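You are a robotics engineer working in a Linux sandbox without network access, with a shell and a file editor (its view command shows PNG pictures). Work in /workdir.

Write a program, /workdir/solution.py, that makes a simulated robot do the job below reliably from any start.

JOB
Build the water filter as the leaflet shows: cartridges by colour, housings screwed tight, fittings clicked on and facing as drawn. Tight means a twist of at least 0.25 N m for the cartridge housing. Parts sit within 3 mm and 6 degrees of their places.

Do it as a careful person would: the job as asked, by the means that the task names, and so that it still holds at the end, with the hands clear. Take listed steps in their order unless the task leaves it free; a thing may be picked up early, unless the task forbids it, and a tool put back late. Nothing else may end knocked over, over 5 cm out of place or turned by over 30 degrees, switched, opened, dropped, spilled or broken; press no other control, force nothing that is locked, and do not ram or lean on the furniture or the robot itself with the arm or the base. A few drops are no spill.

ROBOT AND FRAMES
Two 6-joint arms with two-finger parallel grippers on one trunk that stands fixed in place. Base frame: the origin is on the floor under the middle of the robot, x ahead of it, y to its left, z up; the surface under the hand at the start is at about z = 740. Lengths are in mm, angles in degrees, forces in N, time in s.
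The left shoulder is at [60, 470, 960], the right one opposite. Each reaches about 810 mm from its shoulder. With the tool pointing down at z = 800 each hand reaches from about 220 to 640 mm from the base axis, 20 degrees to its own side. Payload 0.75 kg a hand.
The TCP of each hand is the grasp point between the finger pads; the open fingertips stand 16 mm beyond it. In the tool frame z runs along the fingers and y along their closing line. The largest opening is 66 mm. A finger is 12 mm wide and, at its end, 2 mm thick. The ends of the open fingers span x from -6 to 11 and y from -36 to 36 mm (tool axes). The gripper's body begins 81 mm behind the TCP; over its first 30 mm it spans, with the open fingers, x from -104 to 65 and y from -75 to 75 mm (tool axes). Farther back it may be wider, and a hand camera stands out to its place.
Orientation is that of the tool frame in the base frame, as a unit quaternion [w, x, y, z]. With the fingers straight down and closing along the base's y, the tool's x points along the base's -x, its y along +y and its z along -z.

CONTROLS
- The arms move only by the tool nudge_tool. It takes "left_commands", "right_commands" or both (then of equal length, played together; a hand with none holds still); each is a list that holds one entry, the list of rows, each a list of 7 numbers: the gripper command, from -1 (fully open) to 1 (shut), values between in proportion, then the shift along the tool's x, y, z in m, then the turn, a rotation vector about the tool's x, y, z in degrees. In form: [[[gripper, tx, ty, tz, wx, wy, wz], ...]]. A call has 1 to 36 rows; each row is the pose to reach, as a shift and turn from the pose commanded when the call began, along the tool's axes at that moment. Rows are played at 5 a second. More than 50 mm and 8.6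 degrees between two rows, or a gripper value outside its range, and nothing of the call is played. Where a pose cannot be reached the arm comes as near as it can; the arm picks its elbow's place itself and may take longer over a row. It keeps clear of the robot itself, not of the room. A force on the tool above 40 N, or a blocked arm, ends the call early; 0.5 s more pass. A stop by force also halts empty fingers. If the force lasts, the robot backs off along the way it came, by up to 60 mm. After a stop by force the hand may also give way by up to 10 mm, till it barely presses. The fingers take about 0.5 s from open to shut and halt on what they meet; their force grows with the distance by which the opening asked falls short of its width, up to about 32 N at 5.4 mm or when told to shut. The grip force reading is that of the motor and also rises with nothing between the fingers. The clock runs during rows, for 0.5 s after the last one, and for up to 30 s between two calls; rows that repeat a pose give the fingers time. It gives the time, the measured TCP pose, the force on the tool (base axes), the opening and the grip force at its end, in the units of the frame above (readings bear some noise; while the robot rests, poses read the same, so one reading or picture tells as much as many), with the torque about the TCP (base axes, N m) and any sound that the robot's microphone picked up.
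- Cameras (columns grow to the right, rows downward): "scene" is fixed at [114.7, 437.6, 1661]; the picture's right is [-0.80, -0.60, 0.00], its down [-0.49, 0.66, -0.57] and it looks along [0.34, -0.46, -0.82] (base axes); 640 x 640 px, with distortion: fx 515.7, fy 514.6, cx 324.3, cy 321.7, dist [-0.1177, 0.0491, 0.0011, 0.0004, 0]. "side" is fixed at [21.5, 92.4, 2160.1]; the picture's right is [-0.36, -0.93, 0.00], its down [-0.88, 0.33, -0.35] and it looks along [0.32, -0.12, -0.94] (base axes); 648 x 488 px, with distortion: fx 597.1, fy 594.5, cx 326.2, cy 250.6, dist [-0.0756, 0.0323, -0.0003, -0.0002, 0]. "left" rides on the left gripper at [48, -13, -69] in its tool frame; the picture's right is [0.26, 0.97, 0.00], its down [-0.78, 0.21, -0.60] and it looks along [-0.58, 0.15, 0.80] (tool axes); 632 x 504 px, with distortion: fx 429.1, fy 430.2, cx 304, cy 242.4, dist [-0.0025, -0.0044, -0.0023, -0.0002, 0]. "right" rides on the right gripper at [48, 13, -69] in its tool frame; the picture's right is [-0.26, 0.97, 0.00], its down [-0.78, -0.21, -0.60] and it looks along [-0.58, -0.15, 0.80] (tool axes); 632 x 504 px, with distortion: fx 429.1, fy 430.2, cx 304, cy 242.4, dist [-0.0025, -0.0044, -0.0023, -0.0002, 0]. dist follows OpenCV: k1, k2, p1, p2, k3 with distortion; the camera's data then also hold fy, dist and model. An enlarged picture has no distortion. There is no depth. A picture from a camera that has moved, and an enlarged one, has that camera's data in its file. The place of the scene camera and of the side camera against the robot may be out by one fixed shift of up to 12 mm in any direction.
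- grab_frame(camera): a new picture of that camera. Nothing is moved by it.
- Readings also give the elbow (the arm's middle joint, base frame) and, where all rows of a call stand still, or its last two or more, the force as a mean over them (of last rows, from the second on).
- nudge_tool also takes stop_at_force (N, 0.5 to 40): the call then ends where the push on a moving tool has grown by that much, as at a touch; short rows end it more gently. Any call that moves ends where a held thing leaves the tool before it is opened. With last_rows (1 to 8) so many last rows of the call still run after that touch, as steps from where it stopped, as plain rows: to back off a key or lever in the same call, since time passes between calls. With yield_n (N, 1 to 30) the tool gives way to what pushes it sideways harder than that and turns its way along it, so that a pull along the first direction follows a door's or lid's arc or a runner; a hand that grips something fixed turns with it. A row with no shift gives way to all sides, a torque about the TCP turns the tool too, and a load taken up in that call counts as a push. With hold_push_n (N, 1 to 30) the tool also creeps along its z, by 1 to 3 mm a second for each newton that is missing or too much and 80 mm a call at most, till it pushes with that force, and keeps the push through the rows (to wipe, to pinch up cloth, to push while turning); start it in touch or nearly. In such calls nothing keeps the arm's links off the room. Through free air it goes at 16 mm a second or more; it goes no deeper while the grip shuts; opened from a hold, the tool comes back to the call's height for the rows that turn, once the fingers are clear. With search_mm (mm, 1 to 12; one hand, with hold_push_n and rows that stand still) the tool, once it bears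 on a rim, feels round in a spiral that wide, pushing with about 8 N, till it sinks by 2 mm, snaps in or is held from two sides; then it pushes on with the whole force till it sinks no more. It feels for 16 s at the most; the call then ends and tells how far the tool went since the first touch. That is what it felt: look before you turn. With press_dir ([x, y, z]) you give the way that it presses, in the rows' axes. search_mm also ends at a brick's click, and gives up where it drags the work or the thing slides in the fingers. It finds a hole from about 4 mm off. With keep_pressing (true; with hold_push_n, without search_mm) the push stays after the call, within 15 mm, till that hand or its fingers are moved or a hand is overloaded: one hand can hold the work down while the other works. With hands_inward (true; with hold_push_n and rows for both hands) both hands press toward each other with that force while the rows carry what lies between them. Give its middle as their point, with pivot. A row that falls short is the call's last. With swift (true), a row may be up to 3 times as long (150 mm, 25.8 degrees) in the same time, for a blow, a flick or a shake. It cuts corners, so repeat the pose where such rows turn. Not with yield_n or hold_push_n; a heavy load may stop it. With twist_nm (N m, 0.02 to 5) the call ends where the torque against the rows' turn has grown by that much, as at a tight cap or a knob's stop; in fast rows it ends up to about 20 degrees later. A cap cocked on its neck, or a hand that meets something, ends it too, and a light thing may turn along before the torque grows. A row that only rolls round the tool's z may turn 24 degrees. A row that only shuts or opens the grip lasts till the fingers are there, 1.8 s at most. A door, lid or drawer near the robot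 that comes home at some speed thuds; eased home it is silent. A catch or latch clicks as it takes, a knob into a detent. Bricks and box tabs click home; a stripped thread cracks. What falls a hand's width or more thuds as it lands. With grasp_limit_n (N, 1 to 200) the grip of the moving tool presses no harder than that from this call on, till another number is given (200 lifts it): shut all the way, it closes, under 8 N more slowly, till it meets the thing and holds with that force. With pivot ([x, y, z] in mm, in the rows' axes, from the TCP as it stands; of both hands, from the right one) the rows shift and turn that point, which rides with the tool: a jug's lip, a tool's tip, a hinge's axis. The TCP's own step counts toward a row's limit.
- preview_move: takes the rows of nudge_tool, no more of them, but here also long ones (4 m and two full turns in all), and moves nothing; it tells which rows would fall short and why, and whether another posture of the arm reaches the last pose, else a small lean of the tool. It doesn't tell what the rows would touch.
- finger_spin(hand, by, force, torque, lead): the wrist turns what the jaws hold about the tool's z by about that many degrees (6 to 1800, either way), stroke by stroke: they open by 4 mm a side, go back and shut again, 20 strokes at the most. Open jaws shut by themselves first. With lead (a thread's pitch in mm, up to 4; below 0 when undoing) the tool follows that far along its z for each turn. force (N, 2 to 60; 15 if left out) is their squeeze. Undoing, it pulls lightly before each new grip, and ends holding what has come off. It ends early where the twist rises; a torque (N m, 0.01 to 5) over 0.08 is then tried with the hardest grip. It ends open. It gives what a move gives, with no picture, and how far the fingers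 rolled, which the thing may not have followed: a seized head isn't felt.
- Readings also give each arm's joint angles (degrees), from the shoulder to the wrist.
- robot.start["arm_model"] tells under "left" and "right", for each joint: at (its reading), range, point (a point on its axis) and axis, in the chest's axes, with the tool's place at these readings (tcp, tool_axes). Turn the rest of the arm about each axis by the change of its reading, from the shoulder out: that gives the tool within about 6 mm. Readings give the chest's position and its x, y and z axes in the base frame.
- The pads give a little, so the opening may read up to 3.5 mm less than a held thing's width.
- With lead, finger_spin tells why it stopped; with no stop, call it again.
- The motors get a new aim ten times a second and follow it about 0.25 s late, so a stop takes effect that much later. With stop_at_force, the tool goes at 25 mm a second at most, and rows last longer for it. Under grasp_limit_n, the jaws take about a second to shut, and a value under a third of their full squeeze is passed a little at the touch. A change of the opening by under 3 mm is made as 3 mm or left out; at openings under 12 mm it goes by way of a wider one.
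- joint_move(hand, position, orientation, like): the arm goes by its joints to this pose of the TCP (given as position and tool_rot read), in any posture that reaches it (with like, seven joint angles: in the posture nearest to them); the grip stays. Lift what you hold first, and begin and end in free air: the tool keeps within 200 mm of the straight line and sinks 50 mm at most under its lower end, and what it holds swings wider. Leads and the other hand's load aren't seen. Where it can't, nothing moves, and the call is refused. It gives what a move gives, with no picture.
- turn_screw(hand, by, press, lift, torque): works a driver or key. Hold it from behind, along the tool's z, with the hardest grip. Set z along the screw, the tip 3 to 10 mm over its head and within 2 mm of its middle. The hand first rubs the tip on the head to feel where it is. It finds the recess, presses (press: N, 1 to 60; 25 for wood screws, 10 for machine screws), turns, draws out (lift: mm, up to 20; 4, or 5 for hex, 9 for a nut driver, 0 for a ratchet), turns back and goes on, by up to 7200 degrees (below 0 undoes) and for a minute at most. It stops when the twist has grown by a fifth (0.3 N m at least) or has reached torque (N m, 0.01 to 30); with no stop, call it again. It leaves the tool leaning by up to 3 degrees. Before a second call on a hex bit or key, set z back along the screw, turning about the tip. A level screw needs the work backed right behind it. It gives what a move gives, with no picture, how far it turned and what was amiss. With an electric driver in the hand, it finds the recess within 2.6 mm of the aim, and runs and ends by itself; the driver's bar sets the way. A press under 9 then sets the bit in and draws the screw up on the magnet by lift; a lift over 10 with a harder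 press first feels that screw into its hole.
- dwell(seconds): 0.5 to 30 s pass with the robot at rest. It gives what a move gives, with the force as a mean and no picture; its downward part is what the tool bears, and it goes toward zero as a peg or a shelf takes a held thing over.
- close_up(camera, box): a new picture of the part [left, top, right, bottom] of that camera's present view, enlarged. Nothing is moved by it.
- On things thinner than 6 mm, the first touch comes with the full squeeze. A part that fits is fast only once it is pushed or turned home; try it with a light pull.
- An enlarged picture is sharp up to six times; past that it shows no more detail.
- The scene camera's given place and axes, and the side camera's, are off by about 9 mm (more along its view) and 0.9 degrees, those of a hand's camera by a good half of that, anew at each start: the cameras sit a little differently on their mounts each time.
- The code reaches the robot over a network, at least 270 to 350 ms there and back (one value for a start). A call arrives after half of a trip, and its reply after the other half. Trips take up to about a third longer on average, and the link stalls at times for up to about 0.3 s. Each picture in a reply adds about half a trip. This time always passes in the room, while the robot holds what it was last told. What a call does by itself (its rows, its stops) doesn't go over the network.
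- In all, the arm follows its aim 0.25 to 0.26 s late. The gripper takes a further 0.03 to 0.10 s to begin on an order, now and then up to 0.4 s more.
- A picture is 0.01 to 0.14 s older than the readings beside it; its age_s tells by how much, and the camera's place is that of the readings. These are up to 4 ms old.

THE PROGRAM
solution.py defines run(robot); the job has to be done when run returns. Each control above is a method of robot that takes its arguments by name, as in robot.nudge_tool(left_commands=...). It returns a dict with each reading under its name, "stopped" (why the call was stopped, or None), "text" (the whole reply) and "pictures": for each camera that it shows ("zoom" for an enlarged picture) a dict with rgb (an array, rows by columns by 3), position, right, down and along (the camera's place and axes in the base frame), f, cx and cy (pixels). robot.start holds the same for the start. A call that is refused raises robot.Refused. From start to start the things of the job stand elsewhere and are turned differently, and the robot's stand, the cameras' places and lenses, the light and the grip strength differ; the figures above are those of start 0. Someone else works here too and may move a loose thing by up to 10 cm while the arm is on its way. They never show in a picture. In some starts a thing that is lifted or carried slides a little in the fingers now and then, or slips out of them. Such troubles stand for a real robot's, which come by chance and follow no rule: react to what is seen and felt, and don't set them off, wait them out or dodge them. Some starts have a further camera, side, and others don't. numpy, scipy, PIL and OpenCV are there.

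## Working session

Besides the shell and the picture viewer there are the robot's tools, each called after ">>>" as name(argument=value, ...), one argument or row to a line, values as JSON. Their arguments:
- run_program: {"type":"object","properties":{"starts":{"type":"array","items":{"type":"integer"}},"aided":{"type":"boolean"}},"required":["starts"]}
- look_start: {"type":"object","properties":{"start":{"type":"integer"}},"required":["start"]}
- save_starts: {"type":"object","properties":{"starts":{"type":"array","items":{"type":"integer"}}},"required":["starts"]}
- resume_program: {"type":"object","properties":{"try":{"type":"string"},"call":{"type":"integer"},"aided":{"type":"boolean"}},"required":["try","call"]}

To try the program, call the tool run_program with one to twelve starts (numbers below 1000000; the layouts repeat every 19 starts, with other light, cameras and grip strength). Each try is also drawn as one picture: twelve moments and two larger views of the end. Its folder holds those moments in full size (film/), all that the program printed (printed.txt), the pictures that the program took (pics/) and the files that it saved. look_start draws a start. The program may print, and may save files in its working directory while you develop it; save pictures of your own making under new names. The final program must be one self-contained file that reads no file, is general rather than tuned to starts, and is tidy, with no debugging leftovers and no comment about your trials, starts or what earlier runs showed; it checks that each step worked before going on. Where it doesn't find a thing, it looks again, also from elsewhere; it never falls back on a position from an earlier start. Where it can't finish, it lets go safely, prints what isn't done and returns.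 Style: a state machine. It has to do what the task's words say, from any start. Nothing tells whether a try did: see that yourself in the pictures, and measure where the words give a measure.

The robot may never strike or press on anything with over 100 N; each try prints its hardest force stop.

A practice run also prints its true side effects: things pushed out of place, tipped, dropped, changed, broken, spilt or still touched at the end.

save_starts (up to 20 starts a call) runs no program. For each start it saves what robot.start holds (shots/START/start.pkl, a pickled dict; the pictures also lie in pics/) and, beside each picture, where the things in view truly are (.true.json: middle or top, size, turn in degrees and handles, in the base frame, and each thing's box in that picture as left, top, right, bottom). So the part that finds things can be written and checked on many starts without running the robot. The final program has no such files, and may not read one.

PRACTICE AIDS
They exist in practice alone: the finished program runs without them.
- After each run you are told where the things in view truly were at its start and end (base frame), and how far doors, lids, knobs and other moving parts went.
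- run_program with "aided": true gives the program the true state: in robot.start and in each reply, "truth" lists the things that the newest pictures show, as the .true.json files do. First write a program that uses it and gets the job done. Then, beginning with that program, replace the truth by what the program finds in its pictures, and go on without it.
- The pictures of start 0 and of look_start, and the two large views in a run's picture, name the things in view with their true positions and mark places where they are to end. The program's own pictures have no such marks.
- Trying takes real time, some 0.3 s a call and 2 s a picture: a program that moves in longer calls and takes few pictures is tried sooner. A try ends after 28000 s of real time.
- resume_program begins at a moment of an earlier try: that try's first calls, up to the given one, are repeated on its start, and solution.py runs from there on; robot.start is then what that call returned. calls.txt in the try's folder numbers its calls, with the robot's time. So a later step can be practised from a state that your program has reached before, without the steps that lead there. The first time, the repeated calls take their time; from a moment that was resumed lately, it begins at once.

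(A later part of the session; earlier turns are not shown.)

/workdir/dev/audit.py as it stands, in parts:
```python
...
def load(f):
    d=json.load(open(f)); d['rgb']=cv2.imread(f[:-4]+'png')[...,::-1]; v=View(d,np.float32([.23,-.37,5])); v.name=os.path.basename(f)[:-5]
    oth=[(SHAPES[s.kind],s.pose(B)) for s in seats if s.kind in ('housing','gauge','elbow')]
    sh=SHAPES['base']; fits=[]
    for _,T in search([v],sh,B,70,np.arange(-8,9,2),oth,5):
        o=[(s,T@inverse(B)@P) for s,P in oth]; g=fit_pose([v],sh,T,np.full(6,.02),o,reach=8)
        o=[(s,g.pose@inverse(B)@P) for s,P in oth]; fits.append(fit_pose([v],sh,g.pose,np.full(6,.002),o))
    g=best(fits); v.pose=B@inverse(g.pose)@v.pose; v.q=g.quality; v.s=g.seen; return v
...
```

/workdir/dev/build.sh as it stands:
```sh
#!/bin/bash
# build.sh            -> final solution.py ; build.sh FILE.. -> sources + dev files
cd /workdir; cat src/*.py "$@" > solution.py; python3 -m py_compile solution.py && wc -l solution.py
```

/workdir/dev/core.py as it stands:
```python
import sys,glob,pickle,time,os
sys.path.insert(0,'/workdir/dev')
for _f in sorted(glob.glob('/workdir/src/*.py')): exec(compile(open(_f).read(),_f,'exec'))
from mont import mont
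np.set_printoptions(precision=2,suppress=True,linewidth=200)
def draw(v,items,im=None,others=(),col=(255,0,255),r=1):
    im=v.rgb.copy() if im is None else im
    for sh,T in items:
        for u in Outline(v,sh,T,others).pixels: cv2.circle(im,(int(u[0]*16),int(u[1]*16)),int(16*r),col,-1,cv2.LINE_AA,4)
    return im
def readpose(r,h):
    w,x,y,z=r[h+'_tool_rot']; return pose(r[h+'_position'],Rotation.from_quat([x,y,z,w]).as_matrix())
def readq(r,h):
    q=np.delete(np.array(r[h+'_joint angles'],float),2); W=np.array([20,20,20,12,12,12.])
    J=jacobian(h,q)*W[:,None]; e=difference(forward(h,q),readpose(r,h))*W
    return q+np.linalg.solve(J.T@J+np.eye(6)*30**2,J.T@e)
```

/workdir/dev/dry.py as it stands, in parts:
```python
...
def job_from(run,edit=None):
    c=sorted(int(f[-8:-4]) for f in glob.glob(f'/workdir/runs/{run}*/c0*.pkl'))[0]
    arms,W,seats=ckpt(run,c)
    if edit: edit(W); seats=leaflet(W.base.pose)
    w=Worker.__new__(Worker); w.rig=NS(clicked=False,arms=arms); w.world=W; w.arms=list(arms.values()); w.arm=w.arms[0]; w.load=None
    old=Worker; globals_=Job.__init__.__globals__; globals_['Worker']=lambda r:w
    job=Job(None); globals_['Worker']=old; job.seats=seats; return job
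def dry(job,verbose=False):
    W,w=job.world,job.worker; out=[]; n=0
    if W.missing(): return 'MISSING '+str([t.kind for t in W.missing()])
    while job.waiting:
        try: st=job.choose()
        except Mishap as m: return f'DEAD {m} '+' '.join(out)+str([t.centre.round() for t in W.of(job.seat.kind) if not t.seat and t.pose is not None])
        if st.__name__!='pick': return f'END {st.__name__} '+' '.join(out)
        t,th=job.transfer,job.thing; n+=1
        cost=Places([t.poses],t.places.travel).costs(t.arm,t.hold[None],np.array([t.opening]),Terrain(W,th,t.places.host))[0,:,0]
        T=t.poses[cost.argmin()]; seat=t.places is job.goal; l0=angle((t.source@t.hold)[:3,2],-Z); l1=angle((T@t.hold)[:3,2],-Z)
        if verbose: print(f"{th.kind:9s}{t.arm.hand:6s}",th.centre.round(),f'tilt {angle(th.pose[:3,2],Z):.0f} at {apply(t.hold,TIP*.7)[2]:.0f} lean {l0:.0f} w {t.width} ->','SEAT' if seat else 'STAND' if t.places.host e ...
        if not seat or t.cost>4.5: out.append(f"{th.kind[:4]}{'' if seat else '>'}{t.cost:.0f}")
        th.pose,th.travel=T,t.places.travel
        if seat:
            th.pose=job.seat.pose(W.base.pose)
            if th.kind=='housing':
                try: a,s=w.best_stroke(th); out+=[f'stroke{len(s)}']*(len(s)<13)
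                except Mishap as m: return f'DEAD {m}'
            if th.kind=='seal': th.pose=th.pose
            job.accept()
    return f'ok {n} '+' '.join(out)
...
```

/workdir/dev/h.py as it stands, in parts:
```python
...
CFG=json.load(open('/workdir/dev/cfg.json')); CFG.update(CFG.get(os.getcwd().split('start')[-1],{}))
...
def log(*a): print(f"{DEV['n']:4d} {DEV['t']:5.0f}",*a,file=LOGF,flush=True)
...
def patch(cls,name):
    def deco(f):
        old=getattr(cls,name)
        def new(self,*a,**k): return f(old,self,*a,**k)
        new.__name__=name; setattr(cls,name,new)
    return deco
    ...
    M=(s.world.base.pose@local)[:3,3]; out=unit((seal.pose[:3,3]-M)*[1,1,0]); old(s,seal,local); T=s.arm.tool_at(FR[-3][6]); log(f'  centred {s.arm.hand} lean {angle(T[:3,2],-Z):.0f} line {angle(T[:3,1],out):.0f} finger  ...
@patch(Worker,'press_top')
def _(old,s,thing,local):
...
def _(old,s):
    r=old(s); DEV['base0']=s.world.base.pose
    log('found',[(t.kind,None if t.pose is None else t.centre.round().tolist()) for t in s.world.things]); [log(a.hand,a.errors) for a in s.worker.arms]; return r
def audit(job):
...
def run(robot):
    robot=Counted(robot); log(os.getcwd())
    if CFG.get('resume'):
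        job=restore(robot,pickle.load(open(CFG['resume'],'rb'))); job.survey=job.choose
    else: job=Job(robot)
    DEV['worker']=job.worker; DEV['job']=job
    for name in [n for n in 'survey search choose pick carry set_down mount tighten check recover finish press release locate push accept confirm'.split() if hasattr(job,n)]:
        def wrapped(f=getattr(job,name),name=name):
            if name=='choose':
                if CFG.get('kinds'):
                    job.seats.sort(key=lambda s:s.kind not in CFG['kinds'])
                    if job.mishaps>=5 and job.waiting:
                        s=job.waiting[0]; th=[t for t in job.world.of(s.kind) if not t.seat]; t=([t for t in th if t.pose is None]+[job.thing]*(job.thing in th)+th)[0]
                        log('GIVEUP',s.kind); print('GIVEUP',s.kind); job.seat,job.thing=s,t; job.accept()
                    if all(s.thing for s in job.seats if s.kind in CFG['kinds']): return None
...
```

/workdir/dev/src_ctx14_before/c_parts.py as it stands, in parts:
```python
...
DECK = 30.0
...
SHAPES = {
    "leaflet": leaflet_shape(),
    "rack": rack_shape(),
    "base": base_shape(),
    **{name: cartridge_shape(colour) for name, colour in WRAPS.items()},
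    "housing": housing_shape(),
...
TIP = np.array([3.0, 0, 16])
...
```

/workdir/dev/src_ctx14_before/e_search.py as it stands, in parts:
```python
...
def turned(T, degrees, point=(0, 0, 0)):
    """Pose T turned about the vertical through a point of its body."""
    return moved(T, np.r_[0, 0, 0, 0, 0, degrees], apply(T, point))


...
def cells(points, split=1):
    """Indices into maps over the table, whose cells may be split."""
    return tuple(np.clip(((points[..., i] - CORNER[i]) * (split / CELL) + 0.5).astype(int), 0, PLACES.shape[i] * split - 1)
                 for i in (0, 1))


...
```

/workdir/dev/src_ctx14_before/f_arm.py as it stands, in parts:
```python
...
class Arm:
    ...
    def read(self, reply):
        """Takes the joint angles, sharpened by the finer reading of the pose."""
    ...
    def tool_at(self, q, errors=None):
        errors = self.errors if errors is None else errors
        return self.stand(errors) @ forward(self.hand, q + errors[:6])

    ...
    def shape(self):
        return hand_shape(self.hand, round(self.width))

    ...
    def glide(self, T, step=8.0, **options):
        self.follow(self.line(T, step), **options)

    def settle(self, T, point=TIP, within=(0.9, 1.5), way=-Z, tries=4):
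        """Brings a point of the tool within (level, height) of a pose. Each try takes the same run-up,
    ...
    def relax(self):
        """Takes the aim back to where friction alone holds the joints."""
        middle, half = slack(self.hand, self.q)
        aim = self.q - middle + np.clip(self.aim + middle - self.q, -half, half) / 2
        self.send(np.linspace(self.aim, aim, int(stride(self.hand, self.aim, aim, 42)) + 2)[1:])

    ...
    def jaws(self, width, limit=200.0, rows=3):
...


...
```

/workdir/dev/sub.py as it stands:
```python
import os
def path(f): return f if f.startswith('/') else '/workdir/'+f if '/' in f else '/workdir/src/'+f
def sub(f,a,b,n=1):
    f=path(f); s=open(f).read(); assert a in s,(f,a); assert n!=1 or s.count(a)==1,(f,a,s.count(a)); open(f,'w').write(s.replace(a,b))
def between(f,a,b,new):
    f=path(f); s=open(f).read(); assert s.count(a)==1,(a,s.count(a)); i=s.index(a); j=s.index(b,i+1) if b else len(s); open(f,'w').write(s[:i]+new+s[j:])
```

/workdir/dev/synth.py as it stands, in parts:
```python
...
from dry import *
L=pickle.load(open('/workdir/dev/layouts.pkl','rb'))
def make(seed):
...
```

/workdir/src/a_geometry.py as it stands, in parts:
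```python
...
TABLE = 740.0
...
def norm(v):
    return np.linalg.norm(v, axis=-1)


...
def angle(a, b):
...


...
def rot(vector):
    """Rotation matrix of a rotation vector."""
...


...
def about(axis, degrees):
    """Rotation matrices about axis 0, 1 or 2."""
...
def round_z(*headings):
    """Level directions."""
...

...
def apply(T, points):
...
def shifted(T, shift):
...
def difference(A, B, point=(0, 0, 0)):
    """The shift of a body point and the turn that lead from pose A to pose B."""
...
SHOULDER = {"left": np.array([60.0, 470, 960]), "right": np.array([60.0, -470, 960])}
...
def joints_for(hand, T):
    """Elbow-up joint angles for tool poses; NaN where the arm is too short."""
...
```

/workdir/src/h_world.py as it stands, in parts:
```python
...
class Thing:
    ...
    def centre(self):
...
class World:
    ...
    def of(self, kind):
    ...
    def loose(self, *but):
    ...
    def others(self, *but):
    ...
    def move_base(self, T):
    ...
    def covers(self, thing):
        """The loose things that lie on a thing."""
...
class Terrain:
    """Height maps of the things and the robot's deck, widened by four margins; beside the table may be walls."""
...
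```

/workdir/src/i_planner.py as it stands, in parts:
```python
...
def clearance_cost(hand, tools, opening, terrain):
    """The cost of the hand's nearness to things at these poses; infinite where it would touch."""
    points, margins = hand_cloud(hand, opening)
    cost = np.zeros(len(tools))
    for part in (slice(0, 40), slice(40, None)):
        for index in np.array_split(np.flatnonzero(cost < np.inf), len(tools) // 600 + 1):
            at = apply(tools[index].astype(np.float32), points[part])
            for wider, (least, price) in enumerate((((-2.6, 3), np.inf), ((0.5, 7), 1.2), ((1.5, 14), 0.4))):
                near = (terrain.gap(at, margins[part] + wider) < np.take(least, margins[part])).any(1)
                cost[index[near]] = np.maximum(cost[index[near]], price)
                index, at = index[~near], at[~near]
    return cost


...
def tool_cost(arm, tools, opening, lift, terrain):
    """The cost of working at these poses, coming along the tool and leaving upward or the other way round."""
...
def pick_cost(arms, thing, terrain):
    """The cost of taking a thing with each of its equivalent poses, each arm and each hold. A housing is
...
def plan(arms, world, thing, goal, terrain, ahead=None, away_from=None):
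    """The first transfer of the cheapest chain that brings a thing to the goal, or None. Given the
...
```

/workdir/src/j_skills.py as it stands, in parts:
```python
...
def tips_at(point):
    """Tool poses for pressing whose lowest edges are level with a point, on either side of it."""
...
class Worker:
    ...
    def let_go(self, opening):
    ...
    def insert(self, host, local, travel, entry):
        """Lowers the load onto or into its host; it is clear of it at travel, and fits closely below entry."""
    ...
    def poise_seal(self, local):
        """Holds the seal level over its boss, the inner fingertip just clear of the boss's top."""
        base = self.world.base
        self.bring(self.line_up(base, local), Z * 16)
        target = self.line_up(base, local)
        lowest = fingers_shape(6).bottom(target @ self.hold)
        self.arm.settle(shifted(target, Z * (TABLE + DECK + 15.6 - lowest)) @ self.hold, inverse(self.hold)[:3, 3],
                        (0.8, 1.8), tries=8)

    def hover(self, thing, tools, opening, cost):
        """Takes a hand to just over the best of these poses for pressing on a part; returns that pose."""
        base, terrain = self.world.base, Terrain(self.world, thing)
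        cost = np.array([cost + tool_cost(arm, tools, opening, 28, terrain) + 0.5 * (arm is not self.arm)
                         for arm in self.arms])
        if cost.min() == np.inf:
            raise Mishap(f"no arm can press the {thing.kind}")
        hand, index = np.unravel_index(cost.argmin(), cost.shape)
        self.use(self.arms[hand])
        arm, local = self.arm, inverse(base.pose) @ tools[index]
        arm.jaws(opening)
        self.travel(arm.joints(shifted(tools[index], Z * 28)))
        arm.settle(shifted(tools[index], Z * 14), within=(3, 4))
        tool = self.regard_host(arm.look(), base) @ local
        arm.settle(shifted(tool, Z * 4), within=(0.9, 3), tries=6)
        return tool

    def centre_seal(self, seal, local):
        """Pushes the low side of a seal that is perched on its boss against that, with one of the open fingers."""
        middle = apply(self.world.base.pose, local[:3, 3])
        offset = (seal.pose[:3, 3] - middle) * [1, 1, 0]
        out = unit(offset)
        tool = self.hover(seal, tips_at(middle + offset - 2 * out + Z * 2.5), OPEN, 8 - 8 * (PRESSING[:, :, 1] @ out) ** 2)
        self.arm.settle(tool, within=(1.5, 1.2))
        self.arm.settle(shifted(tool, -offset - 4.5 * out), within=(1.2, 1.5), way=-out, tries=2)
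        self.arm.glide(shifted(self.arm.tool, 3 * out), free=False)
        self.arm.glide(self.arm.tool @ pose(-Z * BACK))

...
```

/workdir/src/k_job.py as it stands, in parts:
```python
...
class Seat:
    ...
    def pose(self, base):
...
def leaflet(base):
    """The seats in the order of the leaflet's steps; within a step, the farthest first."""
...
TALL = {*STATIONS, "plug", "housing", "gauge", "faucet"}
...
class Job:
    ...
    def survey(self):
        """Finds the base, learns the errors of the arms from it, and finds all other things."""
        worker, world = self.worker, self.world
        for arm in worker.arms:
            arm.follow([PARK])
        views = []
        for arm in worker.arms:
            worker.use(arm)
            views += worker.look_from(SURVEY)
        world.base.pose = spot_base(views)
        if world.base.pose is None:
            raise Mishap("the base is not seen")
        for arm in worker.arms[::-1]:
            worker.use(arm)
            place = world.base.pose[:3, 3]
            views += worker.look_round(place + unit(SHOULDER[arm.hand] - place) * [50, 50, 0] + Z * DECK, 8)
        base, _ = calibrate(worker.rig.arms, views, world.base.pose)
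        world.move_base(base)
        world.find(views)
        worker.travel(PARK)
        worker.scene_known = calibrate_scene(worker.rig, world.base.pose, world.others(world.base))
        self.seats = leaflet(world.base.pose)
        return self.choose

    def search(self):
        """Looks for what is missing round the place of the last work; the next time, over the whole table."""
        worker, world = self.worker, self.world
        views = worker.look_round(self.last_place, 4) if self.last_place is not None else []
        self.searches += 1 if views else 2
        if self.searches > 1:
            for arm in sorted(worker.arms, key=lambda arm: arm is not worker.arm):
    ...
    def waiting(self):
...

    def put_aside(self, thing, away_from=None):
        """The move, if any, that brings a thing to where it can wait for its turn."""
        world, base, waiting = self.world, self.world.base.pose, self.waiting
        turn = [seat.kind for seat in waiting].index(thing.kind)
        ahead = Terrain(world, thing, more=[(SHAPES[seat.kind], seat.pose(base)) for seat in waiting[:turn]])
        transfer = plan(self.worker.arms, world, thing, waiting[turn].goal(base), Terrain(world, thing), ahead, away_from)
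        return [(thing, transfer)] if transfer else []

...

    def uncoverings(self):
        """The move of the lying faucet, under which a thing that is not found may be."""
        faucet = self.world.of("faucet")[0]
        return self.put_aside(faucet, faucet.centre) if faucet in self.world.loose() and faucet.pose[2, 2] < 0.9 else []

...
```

```bash
cd /workdir; python3 - <<'EOF'
import sys; sys.path.insert(0,'/workdir/dev')
from sub import sub
sub('/workdir/src/i_planner.py','''            for wider, (least, price) in enumerate((((-2.6, 3), np.inf), ((0.5, 7), 1.2), ((1.5, 14), 0.4))):
''','''            for wider, least, price in ((0, (-2.6, 0), np.inf), (0, (-2.6, 3), 6), (1, (0.5, 7), 1.2), (2, (1.5, 14), 0.4)):
''')
EOF
cd dev; cat > t67.py <<'EOF'
from synth import *
for seed,kind in ((4,'collar'),(6,'gauge'),(29,'gauge'),(67,'elbow'),(110,'elbow'),(117,'collar'),(159,'elbow')):
    k,job=make(seed); W=job.world; arms=job.worker.arms; t=max(W.of(kind),key=lambda t:min(norm(t.centre[:2]-s[:2]) for s in SHOULDER.values())); B=W.base.pose; P=t.pose; terr=Terrain(W,*W.loose())
    out=[pick_cost(arms,t,terr).min()]
    for d in (25,45,300):
        W.base.pose=shifted(B,-X*d); out.append(pick_cost(arms,t,Terrain(W,*W.loose())).min())
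    W.base.pose=B; rot=[]
    for a in range(0,360,30): t.pose=turned(P,a,t.shape.centre); rot.append(pick_cost(arms,t,terr).min())
    sh=[]
    for d in (-70,-35,35,70): t.pose=shifted(P,Y*d); sh.append(pick_cost(arms,t,terr).min())
    t.pose=P; print(seed,kind,t.centre.round(),'base moved',np.round(out),'turned',np.round(rot),'shifted',np.round(sh))
EOF
python3 t67.py
```

```text
4 collar [639. -66. 744.] base moved [8. 3. 2. 2.] turned [8. 8. 8. 8. 8. 8. 8. 8. 8. 8. 8. 8.] shifted [ 1.  2. inf inf]
6 gauge [624.  21. 751.] base moved [inf inf inf  6.] turned [inf inf inf  4.  9. inf inf inf inf  4.  4.  4.] shifted [2. 4. 4. 3.]
29 gauge [661. -82. 751.] base moved [inf  3.  3.  2.] turned [inf  9. inf inf inf  3.  4.  4. inf inf inf inf] shifted [ 1.  2. inf inf]
67 elbow [595.  -0. 752.] base moved [inf  4.  4.  3.] turned [inf inf inf inf  4.  3. inf  4. inf inf  3.  5.] shifted [1. 3. 9. 3.]
110 elbow [608. -32. 754.] base moved [inf  3.  3.  3.] turned [inf inf  8.  4.  3.  3.  9.  4.  3.  4.  3.  4.] shifted [ 2.  3. inf  4.]
117 collar [660. -86. 744.] base moved [inf  4.  4.  2.] turned [inf inf inf inf inf inf inf inf inf inf inf inf] shifted [ 1.  3. inf inf]
159 elbow [633. -32. 752.] base moved [inf  5.  5.  5.] turned [inf  9.  5. inf inf inf  3.  3.  4. 10.  4. inf] shifted [ 2.  3. inf inf]
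```

```bash
cd /workdir/dev; python3 - <<'EOF'
from lk import *
s=pickle.load(open('/workdir/shots/0/start.pkl','rb'))
print([j['range'] for j in s['arm_model']['right']['joints']] if 'joints' in s['arm_model']['right'] else s['arm_model']['right'])
for r in (660,690,705,720,735,750,770):
    out=[]
    for lim in (68.3,69.8,71,72):
        for lean in np.arange(0,80,1.):
            R=about(1,180-lean); T=pose(SHOULDER['right']*[1,1,0]+[r,0,TABLE+4]-R@TIP,R); q=joints_for('right',T)
            if q[1]<=lim and q[2]>=31.5: out.append((int(lean),int(q[2]))); break
    print(r,out)
import glob
mx=[]
for f in glob.glob('/workdir/runs/05[3-6]*/fr.pkl'):
    FR=pickle.load(open(f,'rb')); k=max(FR,key=lambda r:r[6][1]); mx.append((k[6][1].round(1),k[4][-1][1].round(1)))
print(sorted(mx)[-8:])
EOF
```

```text
{'at': [41.49, 11.74, 0.0, 88.37, -0.02, 80.56, 41.34], 'range': [[-175.0, 175.0], [-104.0, 70.0], [0.0, 0.0], [2.0, 178.0], [-175.0, 175.0], [-105.0, 126.0], [-175.0, 175.0]], 'point': [[60.0, -470.0, -48.1], [60.0, -470.0, 0.0], [60.0, -470.0, 0.0], [149.4, -390.9, 281.6], [296.9, -260.5, 246.5], [370.6, -195.3, 228.9], [369.7, -196.1, 124.2]], 'axis': [[0.0, 0.0, 1.0], [-0.6625, 0.749, 0.0], [0.0, 0.0, 0.0], [-0.6625, 0.749, 0.0], [0.7374, 0.6522, -0.1757], [-0.6626, 0.749, -0.0004], [-0.0086, -0.0081, -0.9999]], 'slides': [False, False, False, False, False, False, False], 'tcp': [369.0, -196.9, 29.2], 'tool_axes': [[-1.0, -0.0018, 0.0078], [-0.0019, 1.0, -0.0081], [-0.0078, -0.0081, -0.9999]]}
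660 [(19, 35), (18, 31), (18, 31), (18, 31)]
690 [(29, 38), (28, 36), (27, 32), (27, 32)]
705 [(34, 39), (33, 36), (32, 34), (32, 34)]
720 [(41, 42), (39, 38), (38, 36), (37, 34)]
735 [(51, 48), (47, 42), (45, 39), (44, 37)]
750 [(59, 47), (54, 42)]
770 []
[(np.float64(67.2), np.float64(66.7)), (np.float64(67.6), np.float64(67.3)), (np.float64(67.7), np.float64(67.2)), (np.float64(67.8), np.float64(66.5)), (np.float64(68.3), np.float64(67.6)), (np.float64(68.4), np.float64(67.2)), (np.float64(68.4), np.float64(67.9)), (np.float64(68.5), np.float64(67.7))]
```

```bash
cd /workdir/dev; cat > t68.py <<'EOF'
from synth import *
def sweeps(arms,W,t,far=45,h=None):
    terrain,cleared=Terrain(W),Terrain(W,t); pts=apply(t.pose,t.shape.cloud); P=t.pose; c=t.centre; out=[]
    for a in range(0,360,20):
        way=round_z(a)[0]
        if min(cleared.room[cells(pts+way*s,2)].min() for s in (far/2,far))<2: continue
        t.pose=shifted(P,way*far); pc=pick_cost(arms,t,cleared).min(); t.pose=P
        if pc>7: continue
        best=(np.inf,)
        for side in (0,-8,8):
            mid=c+np.cross(Z,way)*side; lane=abs((pts-mid)@np.cross(Z,way))<10
            if not lane.any(): continue
            start=mid-way*(((mid-pts[lane])@way).max()+9); start[2]=min(c[2],TABLE+12); tools=tips_at(start)
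            for arm in arms:
                cost=tool_cost(arm,tools,0,25,terrain)+sum(tool_cost(arm,shifted(tools,way*s),0,25,cleared) for s in (far/2,far+9))
                best=min(best,(cost.min().round(1),arm.hand,side,angle(tools[cost.argmin(),:3,2],-Z).round()))
        out.append((a,round(pc),*best))
    return out
for seed,kind in ((4,'collar'),(6,'gauge'),(29,'gauge'),(67,'elbow'),(110,'elbow'),(117,'collar'),(159,'elbow')):
    k,job=make(seed); W=job.world; arms=job.worker.arms; t=max(W.of(kind),key=lambda t:min(norm(t.centre[:2]-s[:2]) for s in SHOULDER.values()))
    print(seed,kind,t.centre.round(),[tuple(float(x) if not isinstance(x,str) else x[0] for x in o) for o in sweeps(arms,W,t)],flush=True)
EOF
time python3 t68.py
```

```text
4 collar [639. -66. 744.] []
6 gauge [624.  21. 751.] [(60.0, 5.0, inf), (80.0, 4.0, inf), (100.0, 5.0, inf), (120.0, 4.0, inf), (220.0, 4.0, inf), (240.0, 3.0, 11.1, 'l', -8.0, 40.0), (260.0, 3.0, inf), (280.0, 4.0, inf), (300.0, 5.0, inf)]
29 gauge [661. -82. 751.] [(220.0, 3.0, inf), (240.0, 2.0, inf), (260.0, 2.0, inf), (280.0, 3.0, 11.0, 'r', -8.0, 40.0), (300.0, 3.0, 10.1, 'r', -8.0, 40.0)]
67 elbow [595.  -0. 752.] [(240.0, 2.0, inf), (260.0, 2.0, inf), (280.0, 3.0, inf), (300.0, 4.0, inf)]
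110 elbow [608. -32. 754.] [(240.0, 3.0, inf), (260.0, 5.0, inf), (280.0, 2.0, 9.4, 'r', 0.0, 40.0), (300.0, 4.0, 7.2, 'r', -8.0, 40.0)]
117 collar [660. -86. 744.] []
159 elbow [633. -32. 752.] [(140.0, 5.0, inf), (160.0, 3.0, inf), (180.0, 3.0, inf), (200.0, 2.0, inf), (220.0, 2.0, inf), (240.0, 3.0, inf)]
real	0m9.982s
user	0m9.865s
sys	0m0.117s
```

```bash
cd /workdir; cp -r src dev/src_ctx15_before; python3 - <<'EOF'
import sys; sys.path.insert(0,'/workdir/dev')
from sub import sub
J='/workdir/src/k_job.py'; S='/workdir/src/j_skills.py'
s=open(J).read()
a=s.index('    def put_aside('); b=s.index('    def uncoverings(')
s=s[:a]+'''    def mounted(self, count):
        """The shapes and poses of the next so many parts in their seats."""
        return [(SHAPES[seat.kind], seat.pose(self.world.base.pose)) for seat in self.waiting[:count]]

    def turns(self, thing):
        return [turn for turn, seat in enumerate(self.waiting) if seat.kind == thing.kind]

    def hindrance(self, thing, more, instead):
        """How much harder a thing behind the base is to grip beside some shapes than beside others."""
        world, costs = self.world, []
        if thing.centre[0] < world.base.pose[0, 3]:
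            return 0.0
        for shapes in (more, instead):
            terrain = Terrain(world, world.base, *world.loose(), more=shapes)
            costs.append(min(pick_cost(self.worker.arms, thing, terrain).min(), 99))
        return costs[0] - costs[1]

    def put_aside(self, thing, away_from=None):
        """The move, if any, that brings a thing to where it can wait for its turn."""
        world, turn = self.world, self.turns(thing)[0]
        goal, ahead = self.waiting[turn].goal(world.base.pose), Terrain(world, thing, more=self.mounted(turn))
        transfer = plan(self.worker.arms, world, thing, goal, Terrain(world, thing), ahead, away_from)
        return [(thing, transfer)] if transfer else []

    def rescues(self):
        """The move of a thing that the parts before it would shut off."""
        world = self.world
        base = [(world.base.shape, world.base.pose)]
        for thing in world.loose() if self.seat.kind in TALL else []:
            if self.hindrance(thing, base + self.mounted(self.turns(thing)[-1]), base) > 1.5:
                if options := self.put_aside((world.covers(thing) or [thing])[0]):
                    return options
        return []

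'''+s[b:]
open(J,'w').write(s)
sub(J,'''        self.seats = leaflet(world.base.pose)
        return self.choose
''','''        self.seats = leaflet(world.base.pose)
        here, nearer = ([(world.base.shape, shifted(world.base.pose, -X * shift))] for shift in (0, 30))
        return self.make_room if any(self.hindrance(thing, here, nearer) > 4 for thing in world.loose()) else self.choose

    def make_room(self):
        """Draws the bare base a little nearer, to get at a thing that lies close behind it."""
        self.worker.draw_base()
        return self.locate
''')
sub(S,'''        base, terrain = self.world.base, Terrain(self.world, thing)
        cost = np.array''','''        base = self.world.base
        terrain = Terrain(self.world, None if thing is base else thing)
        cost = np.array''')
sub(S,'''"""Takes a hand to just over the best of these poses for pressing on a part; returns that pose."""''','''"""Takes a hand to just over the best of these poses for working on a thing; returns that pose."""''')
sub(S,'f"no arm can press the {thing.kind}"','f"no arm can get at the {thing.kind}"')
sub(S,'''    def centre_seal(self''','''    def draw_base(self):
        """Takes the base by its middle pin and pulls; the soft arm trails far behind its aim in that."""
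        base = self.world.base
        start = self.hover(base, tips_at(apply(base.pose, Z * (DECK + 18))), 30, 0)
        self.arm.settle(start)
        self.arm.jaws(0, rows=5)
        for lead in range(10, 130, 6):
            if norm(difference(start, self.arm.tool)[:2]) < 38:
                self.arm.glide(shifted(start, -X * lead), free=False)
        self.arm.relax()
        self.world.move_base(shifted(base.pose, difference(start, self.arm.tool, TIP)[:3]))
        self.let_go(30)

    def centre_seal(self''')
EOF
grep -n "^def difference" -A8 src/a_geometry.py; grep -n "^def levelled" -A6 src/a_geometry.py
cd dev; cat > t69.py <<'EOF'
"""t69.py (RUN|SEED).. : would the base be drawn in?"""
from synth import *
def hind(job):
    W=job.world; here,nearer=([(W.base.shape,shifted(W.base.pose,-X*s))] for s in (0,30))
    return max((job.hindrance(t,here,nearer),t.kind) for t in W.loose())
if __name__=='__main__':
  for a in sys.argv[1:]:
    job=job_from(L[int(a[1:])][0]) if a[0]=='L' else make(int(a))[1]; h=hind(job); print(a,round(h[0],1),h[1],end=' | ',flush=True)
EOF
./par.sh t69.py $(seq -f L%g 0 18) 4 6 29 67 110 117 159
```

```text
111:def difference(A, B, point=(0, 0, 0)):
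112-    """The shift of a body point and the turn that lead from pose A to pose B."""
113-    turn = B[..., :3, :3] @ np.swapaxes(A[..., :3, :3], -1, -2)
114-    return np.concatenate([apply(B, point) - apply(A, point), rot_vector(turn)], -1)
115-
116-
117-def align(a, b):
118-    """The smallest rotation that takes direction a to direction b."""
119-    axis = np.cross(a, b)
125:def levelled(T, height):
126-    """Pose T stood upright at a height."""
127-    return pose(np.r_[T[:2, 3], height], align(T[:3, 2], Z) @ T[:3, :3])
128-
129-
130-def heading(v):
131-    return np.degrees(np.arctan2(v[..., 1], v[..., 0]))
L0 0.4 plug | L1 0.0 strainer | L2 0.8 cap | L3 0.6 cap | L4 0.0 collar | L5 0.0 strainer | L6 1.2 gauge | L7 0.0 strainer | L8 0.5 elbow | L9 0.4 elbow | L10 0.2 elbow | L11 0.8 faucet | L12 0.2 plug | L13 0.3 strainer | L14 0.0 strainer | L15 0.0 strainer | L16 0.5 elbow | L17 0.4 plug | L18 0.3 cap | 4 5.6 collar | 6 0.0 strainer | 29 96.0 gauge | 67 95.3 elbow | 110 95.8 elbow | 117 95.1 collar | 159 94.1 elbow | 
```

```bash
cd /workdir; python3 - <<'EOF'
import sys; sys.path.insert(0,'/workdir/dev')
from sub import sub
H='/workdir/dev/h.py'
sub(H,"[log(a.hand,a.errors) for a in s.worker.arms]; return r","[log(a.hand,a.errors) for a in s.worker.arms]; return s.make_room if CFG.get('draw') else r")
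sub(H,"push accept confirm'.split()","push accept confirm make_room'.split()")
sub(H,"@patch(Worker,'press_top')","""@patch(Worker,'draw_base')
def _(old,s):
    B=s.world.base.pose; k=len(FR)
    try: old(s)
    finally:
        log('DRAWN',s.arm.hand,difference(B,s.world.base.pose))
        for r in FR[k:]: log('   ',r[1],apply(s.arm.tool_at(r[6]),TIP)-B[:3,3],'lean',angle(s.arm.tool_at(r[6])[:3,2],-Z).round(),r[8])
@patch(Worker,'press_top')""")
sub('/workdir/dev/dry.py',"    while job.waiting:\n","""    here,nearer=([(W.base.shape,shifted(W.base.pose,-X*s))] for s in (0,30))
    if any(job.hindrance(t,here,nearer)>4 for t in W.loose()): W.move_base(nearer[0][1]); out.append('DRAW')
    while job.waiting:
""")
EOF
echo '{"mishaps":12,"draw":1,"seats":1,"audit":0}' > dev/cfg.json; dev/build.sh dev/h.py
cd dev; (OMP_NUM_THREADS=1 OPENBLAS_NUM_THREADS=1 nohup sh -c "python3 synth.py 15 4 29 67 110 117 159; python3 dry.py $(python3 -c "
import pickle;L=pickle.load(open('layouts.pkl','rb'));print(*[L[k][0] for k in range(19)])")" > /tmp/dry1.txt 2>&1 &)
```

```text
2904 solution.py
```

>>> run_program(
  starts=[21,22,24,27],
)

```text
start 21: the program ran to its end; ended at 295 s after 113 calls; force stops 0; side effects: none; picture: runs/058_start21/film.png
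truly, at the start (base frame, mm): water filter base middle [540.0, 0.0, 770.0], turned -90.0 degrees; housing seal middle [589.0, 420.0, 766.0], turned -70.0 degrees; sediment cartridge middle [448.0, 234.0, 782.0], turned 110.0 degrees; cartridge plug middle [350.0, 323.0, 750.0], turned 119.0 degrees; housing seal middle [612.0, 356.0, 766.0], turned -70.0 degrees; carbon cartridge middle [336.0, 160.0, 782.0], turned 112.0 degrees; cartridge plug middle [420.0, 437.0, 750.0], turned 4.0 degrees; housing seal middle [635.0, 292.0, 766.0], turned -70.0 degrees; resin cartridge middle [330.0, 401.0, 782.0], turned 151.0 degrees; cartridge plug middle [387.0, 104.0, 750.0], turned 102.0 degrees; inlet strainer middle [415.0, 306.0, 751.0], turned -17.0 degrees; chrome collar middle [323.0, -59.0, 744.0], turned -80.0 degrees; chrome collar middle [415.0, -89.0, 744.0], turned 157.0 degrees; cartridge housing middle [603.0, -257.0, 768.0], turned 78.0 degrees; cartridge housing middle [654.0, -423.0, 768.0], turned -179.0 degrees; cartridge housing middle [501.0, -231.0, 768.0], turned -11.0 degrees
truly, at the end (base frame, mm): water filter base middle [504.0, 13.0, 770.0], turned -88.0 degrees; housing seal middle [589.0, 420.0, 766.0], turned -70.0 degrees; sediment cartridge middle [448.0, 234.0, 782.0], turned 110.0 degrees; cartridge plug middle [350.0, 323.0, 750.0], turned 119.0 degrees; housing seal middle [504.0, 13.0, 772.0], turned -107.0 degrees; carbon cartridge middle [336.0, 160.0, 782.0], turned 112.0 degrees; cartridge plug middle [420.0, 437.0, 750.0], turned 4.0 degrees; housing seal middle [635.0, 292.0, 766.0], turned -70.0 degrees; resin cartridge middle [330.0, 401.0, 782.0], turned 151.0 degrees; cartridge plug middle [387.0, 104.0, 750.0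], turned 102.0 degrees; inlet strainer middle [415.0, 306.0, 751.0], turned -17.0 degrees; chrome collar middle [323.0, -59.0, 744.0], turned -80.0 degrees; chrome collar middle [415.0, -89.0, 744.0], turned 157.0 degrees; cartridge housing middle [603.0, -257.0, 768.0], turned 78.0 degrees; cartridge housing middle [654.0, -423.0, 768.0], turned -179.0 degrees; cartridge housing middle [501.0, -231.0, 768.0], turned -11.0 degrees
Not done: step 2: seal, step 2: seal, step 3: carbon, step 3: resin, step 3: sediment, step 4: plug, step 4: plug, step 4: plug, step 5: housing, step 5: housing, step 5: housing, step 6: strainer, step 7: elbow, step 7: gauge, step 8: collar, step 8: collar, step 9: faucet, step 9: cap.
seated 1 of 19 calls 113

start 22: the program ran to its end; ended at 293 s after 116 calls; force stops 0; side effects: none; picture: runs/058_start22/film.png
truly, at the start (base frame, mm): water filter base middle [540.0, 50.0, 770.0], turned -90.0 degrees; housing seal middle [564.0, 426.0, 766.0], turned -92.0 degrees; sediment cartridge middle [386.0, 279.0, 782.0], turned -96.0 degrees; cartridge plug middle [633.0, 529.0, 750.0], turned 112.0 degrees; housing seal middle [562.0, 358.0, 766.0], turned -92.0 degrees; carbon cartridge middle [380.0, 121.0, 782.0], turned -83.0 degrees; cartridge plug middle [323.0, 395.0, 750.0], turned 0.0 degrees; housing seal middle [560.0, 290.0, 766.0], turned -92.0 degrees; resin cartridge middle [423.0, 350.0, 782.0], turned -30.0 degrees; cartridge plug middle [437.0, 188.0, 750.0], turned 31.0 degrees; inlet strainer middle [416.0, 451.0, 751.0], turned -6.0 degrees; chrome collar middle [315.0, -30.0, 744.0], turned 30.0 degrees; chrome collar middle [346.0, -254.0, 744.0], turned 80.0 degrees; cartridge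 housing middle [671.0, -147.0, 768.0], turned -76.0 degrees; cartridge housing middle [675.0, -307.0, 768.0], turned 157.0 degrees; cartridge housing middle [520.0, -209.0, 768.0], turned -35.0 degrees
truly, at the end (base frame, mm): water filter base middle [503.0, 63.0, 770.0], turned -88.0 degrees; housing seal middle [564.0, 426.0, 766.0], turned -92.0 degrees; sediment cartridge middle [386.0, 279.0, 782.0], turned -96.0 degrees; cartridge plug middle [633.0, 529.0, 750.0], turned 112.0 degrees; housing seal middle [507.0, -21.0, 780.0], turned 160.0 degrees; carbon cartridge middle [380.0, 121.0, 782.0], turned -83.0 degrees; cartridge plug middle [323.0, 395.0, 750.0], turned 0.0 degrees; housing seal middle [560.0, 290.0, 766.0], turned -92.0 degrees; resin cartridge middle [423.0, 350.0, 782.0], turned -30.0 degrees; cartridge plug middle [430.0, 188.0, 750.0], turned 36.0 degrees; inlet strainer middle [416.0, 451.0, 751.0], turned -6.0 degrees; chrome collar middle [315.0, -30.0, 744.0], turned 30.0 degrees; chrome collar middle [346.0, -254.0, 744.0], turned 80.0 degrees; cartridge housing middle [671.0, -147.0, 768.0], turned -76.0 degrees; cartridge housing middle [675.0, -307.0, 768.0], turned 157.0 degrees; cartridge housing middle [520.0, -209.0, 768.0], turned -35.0 degrees
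Not done: step 2: seal, step 2: seal, step 3: resin, step 3: carbon, step 3: sediment, step 4: plug, step 4: plug, step 4: plug, step 5: housing, step 5: housing, step 5: housing, step 6: strainer, step 7: elbow, step 7: gauge, step 8: collar, step 8: collar, step 9: faucet, step 9: cap.
seated 1 of 19 calls 116

start 24: the program ran to its end; ended at 375 s after 139 calls; force stops 0; side effects: none; picture: runs/058_start24/film.png
truly, at the start (base frame, mm): water filter base middle [583.0, -162.0, 770.0], turned 90.0 degrees; housing seal middle [593.0, 283.0, 766.0], turned -75.0 degrees; sediment cartridge middle [320.0, 103.0, 782.0], turned 86.0 degrees; cartridge plug middle [316.0, 166.0, 750.0], turned 147.0 degrees; housing seal middle [611.0, 218.0, 766.0], turned -75.0 degrees; carbon cartridge middle [423.0, 27.0, 782.0], turned -97.0 degrees; cartridge plug middle [414.0, 210.0, 750.0], turned 96.0 degrees; housing seal middle [628.0, 152.0, 766.0], turned -75.0 degrees; resin cartridge middle [302.0, 232.0, 782.0], turned 177.0 degrees; cartridge plug middle [488.0, -103.0, 750.0], turned 169.0 degrees; inlet strainer middle [426.0, -97.0, 751.0], turned -122.0 degrees; chrome collar middle [478.0, -261.0, 744.0], turned 57.0 degrees; chrome collar middle [361.0, -176.0, 744.0], turned -149.0 degrees; cartridge housing middle [691.0, -410.0, 796.0], turned -88.0 degrees; cartridge housing middle [662.0, -534.0, 768.0], turned -150.0 degrees; cartridge housing middle [596.0, -430.0, 796.0], turned -87.0 degrees
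truly, at the end (base frame, mm): water filter base middle [546.0, -170.0, 770.0], turned 90.0 degrees; housing seal middle [546.0, -86.0, 779.0], turned 11.0 degrees; sediment cartridge middle [320.0, 103.0, 782.0], turned 86.0 degrees; cartridge plug middle [316.0, 166.0, 750.0], turned 147.0 degrees; housing seal middle [611.0, 218.0, 766.0], turned -75.0 degrees; carbon cartridge middle [423.0, 27.0, 782.0], turned -97.0 degrees; cartridge plug middle [414.0, 210.0, 750.0], turned 96.0 degrees; housing seal middle [628.0, 152.0, 766.0], turned -75.0 degrees; resin cartridge middle [302.0, 232.0, 782.0], turned 177.0 degrees; cartridge plug middle [476.0, -104.0, 750.0], turned 169.0 degrees; inlet strainer middle [426.0, -97.0, 751.0], turned -122.0 degrees; chrome collar middle [470.0, -261.0, 744.0], turned 55.0 degrees; chrome collar middle [361.0, -176.0, 744.0], turned -149.0 degrees; cartridge housing middle [691.0, -410.0, 796.0], turned -88.0 degrees; cartridge housing middle [662.0, -534.0, 768.0], turned -150.0 degrees; cartridge housing middle [596.0, -430.0, 796.0], turned -87.0 degrees
Not done: step 2: seal, step 2: seal, step 3: resin, step 3: carbon, step 3: sediment, step 4: plug, step 4: plug, step 4: plug, step 5: housing, step 5: housing, step 5: housing, step 6: strainer, step 7: gauge, step 7: elbow, step 8: collar, step 8: collar, step 9: cap, step 9: faucet.
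seated 1 of 19 calls 139

start 27: the program ran to its end; ended at 339 s after 131 calls; force stops 0; side effects: none; picture: runs/058_start27/film.png
truly, at the start (base frame, mm): water filter base middle [490.0, 0.0, 770.0], turned -90.0 degrees; housing seal middle [530.0, 400.0, 766.0], turned -87.0 degrees; sediment cartridge middle [283.0, 218.0, 782.0], turned -47.0 degrees; cartridge plug middle [505.0, 475.0, 750.0], turned 99.0 degrees; housing seal middle [533.0, 332.0, 766.0], turned -87.0 degrees; carbon cartridge middle [365.0, 133.0, 782.0], turned 51.0 degrees; cartridge plug middle [359.0, 455.0, 750.0], turned 101.0 degrees; housing seal middle [536.0, 264.0, 766.0], turned -87.0 degrees; resin cartridge middle [392.0, 315.0, 782.0], turned -94.0 degrees; cartridge plug middle [732.0, 392.0, 750.0], turned -20.0 degrees; inlet strainer middle [308.0, 48.0, 751.0], turned 114.0 degrees; chrome collar middle [359.0, 62.0, 744.0], turned 94.0 degrees; chrome collar middle [356.0, -435.0, 744.0], turned -122.0 degrees; cartridge housing middle [564.0, -252.0, 768.0], turned -19.0 degrees; cartridge housing middle [583.0, -399.0, 768.0], turned 106.0 degrees; cartridge housing middle [390.0, -226.0, 796.0], turned -90.0 degrees
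truly, at the end (base frame, mm): water filter base middle [452.0, 13.0, 770.0], turned -85.0 degrees; housing seal middle [530.0, 400.0, 766.0], turned -87.0 degrees; sediment cartridge middle [283.0, 218.0, 782.0], turned -47.0 degrees; cartridge plug middle [505.0, 475.0, 750.0], turned 99.0 degrees; housing seal middle [451.0, 13.0, 772.0], turned -91.0 degrees; carbon cartridge middle [365.0, 133.0, 782.0], turned 51.0 degrees; cartridge plug middle [359.0, 455.0, 750.0], turned 101.0 degrees; housing seal middle [536.0, 264.0, 766.0], turned -87.0 degrees; resin cartridge middle [392.0, 315.0, 782.0], turned -94.0 degrees; cartridge plug middle [732.0, 392.0, 750.0], turned -20.0 degrees; inlet strainer middle [308.0, 48.0, 751.0], turned 114.0 degrees; chrome collar middle [359.0, 62.0, 744.0], turned 94.0 degrees; chrome collar middle [356.0, -435.0, 744.0], turned -122.0 degrees; cartridge housing middle [564.0, -252.0, 768.0], turned -19.0 degrees; cartridge housing middle [583.0, -399.0, 768.0], turned 106.0 degrees; cartridge housing middle [390.0, -226.0, 796.0], turned -90.0 degrees
Not done: step 2: seal, step 2: seal, step 3: carbon, step 3: sediment, step 3: resin, step 4: plug, step 4: plug, step 4: plug, step 5: housing, step 5: housing, step 5: housing, step 6: strainer, step 7: elbow, step 7: gauge, step 8: collar, step 8: collar, step 9: faucet, step 9: cap.
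seated 1 of 19 calls 131
```

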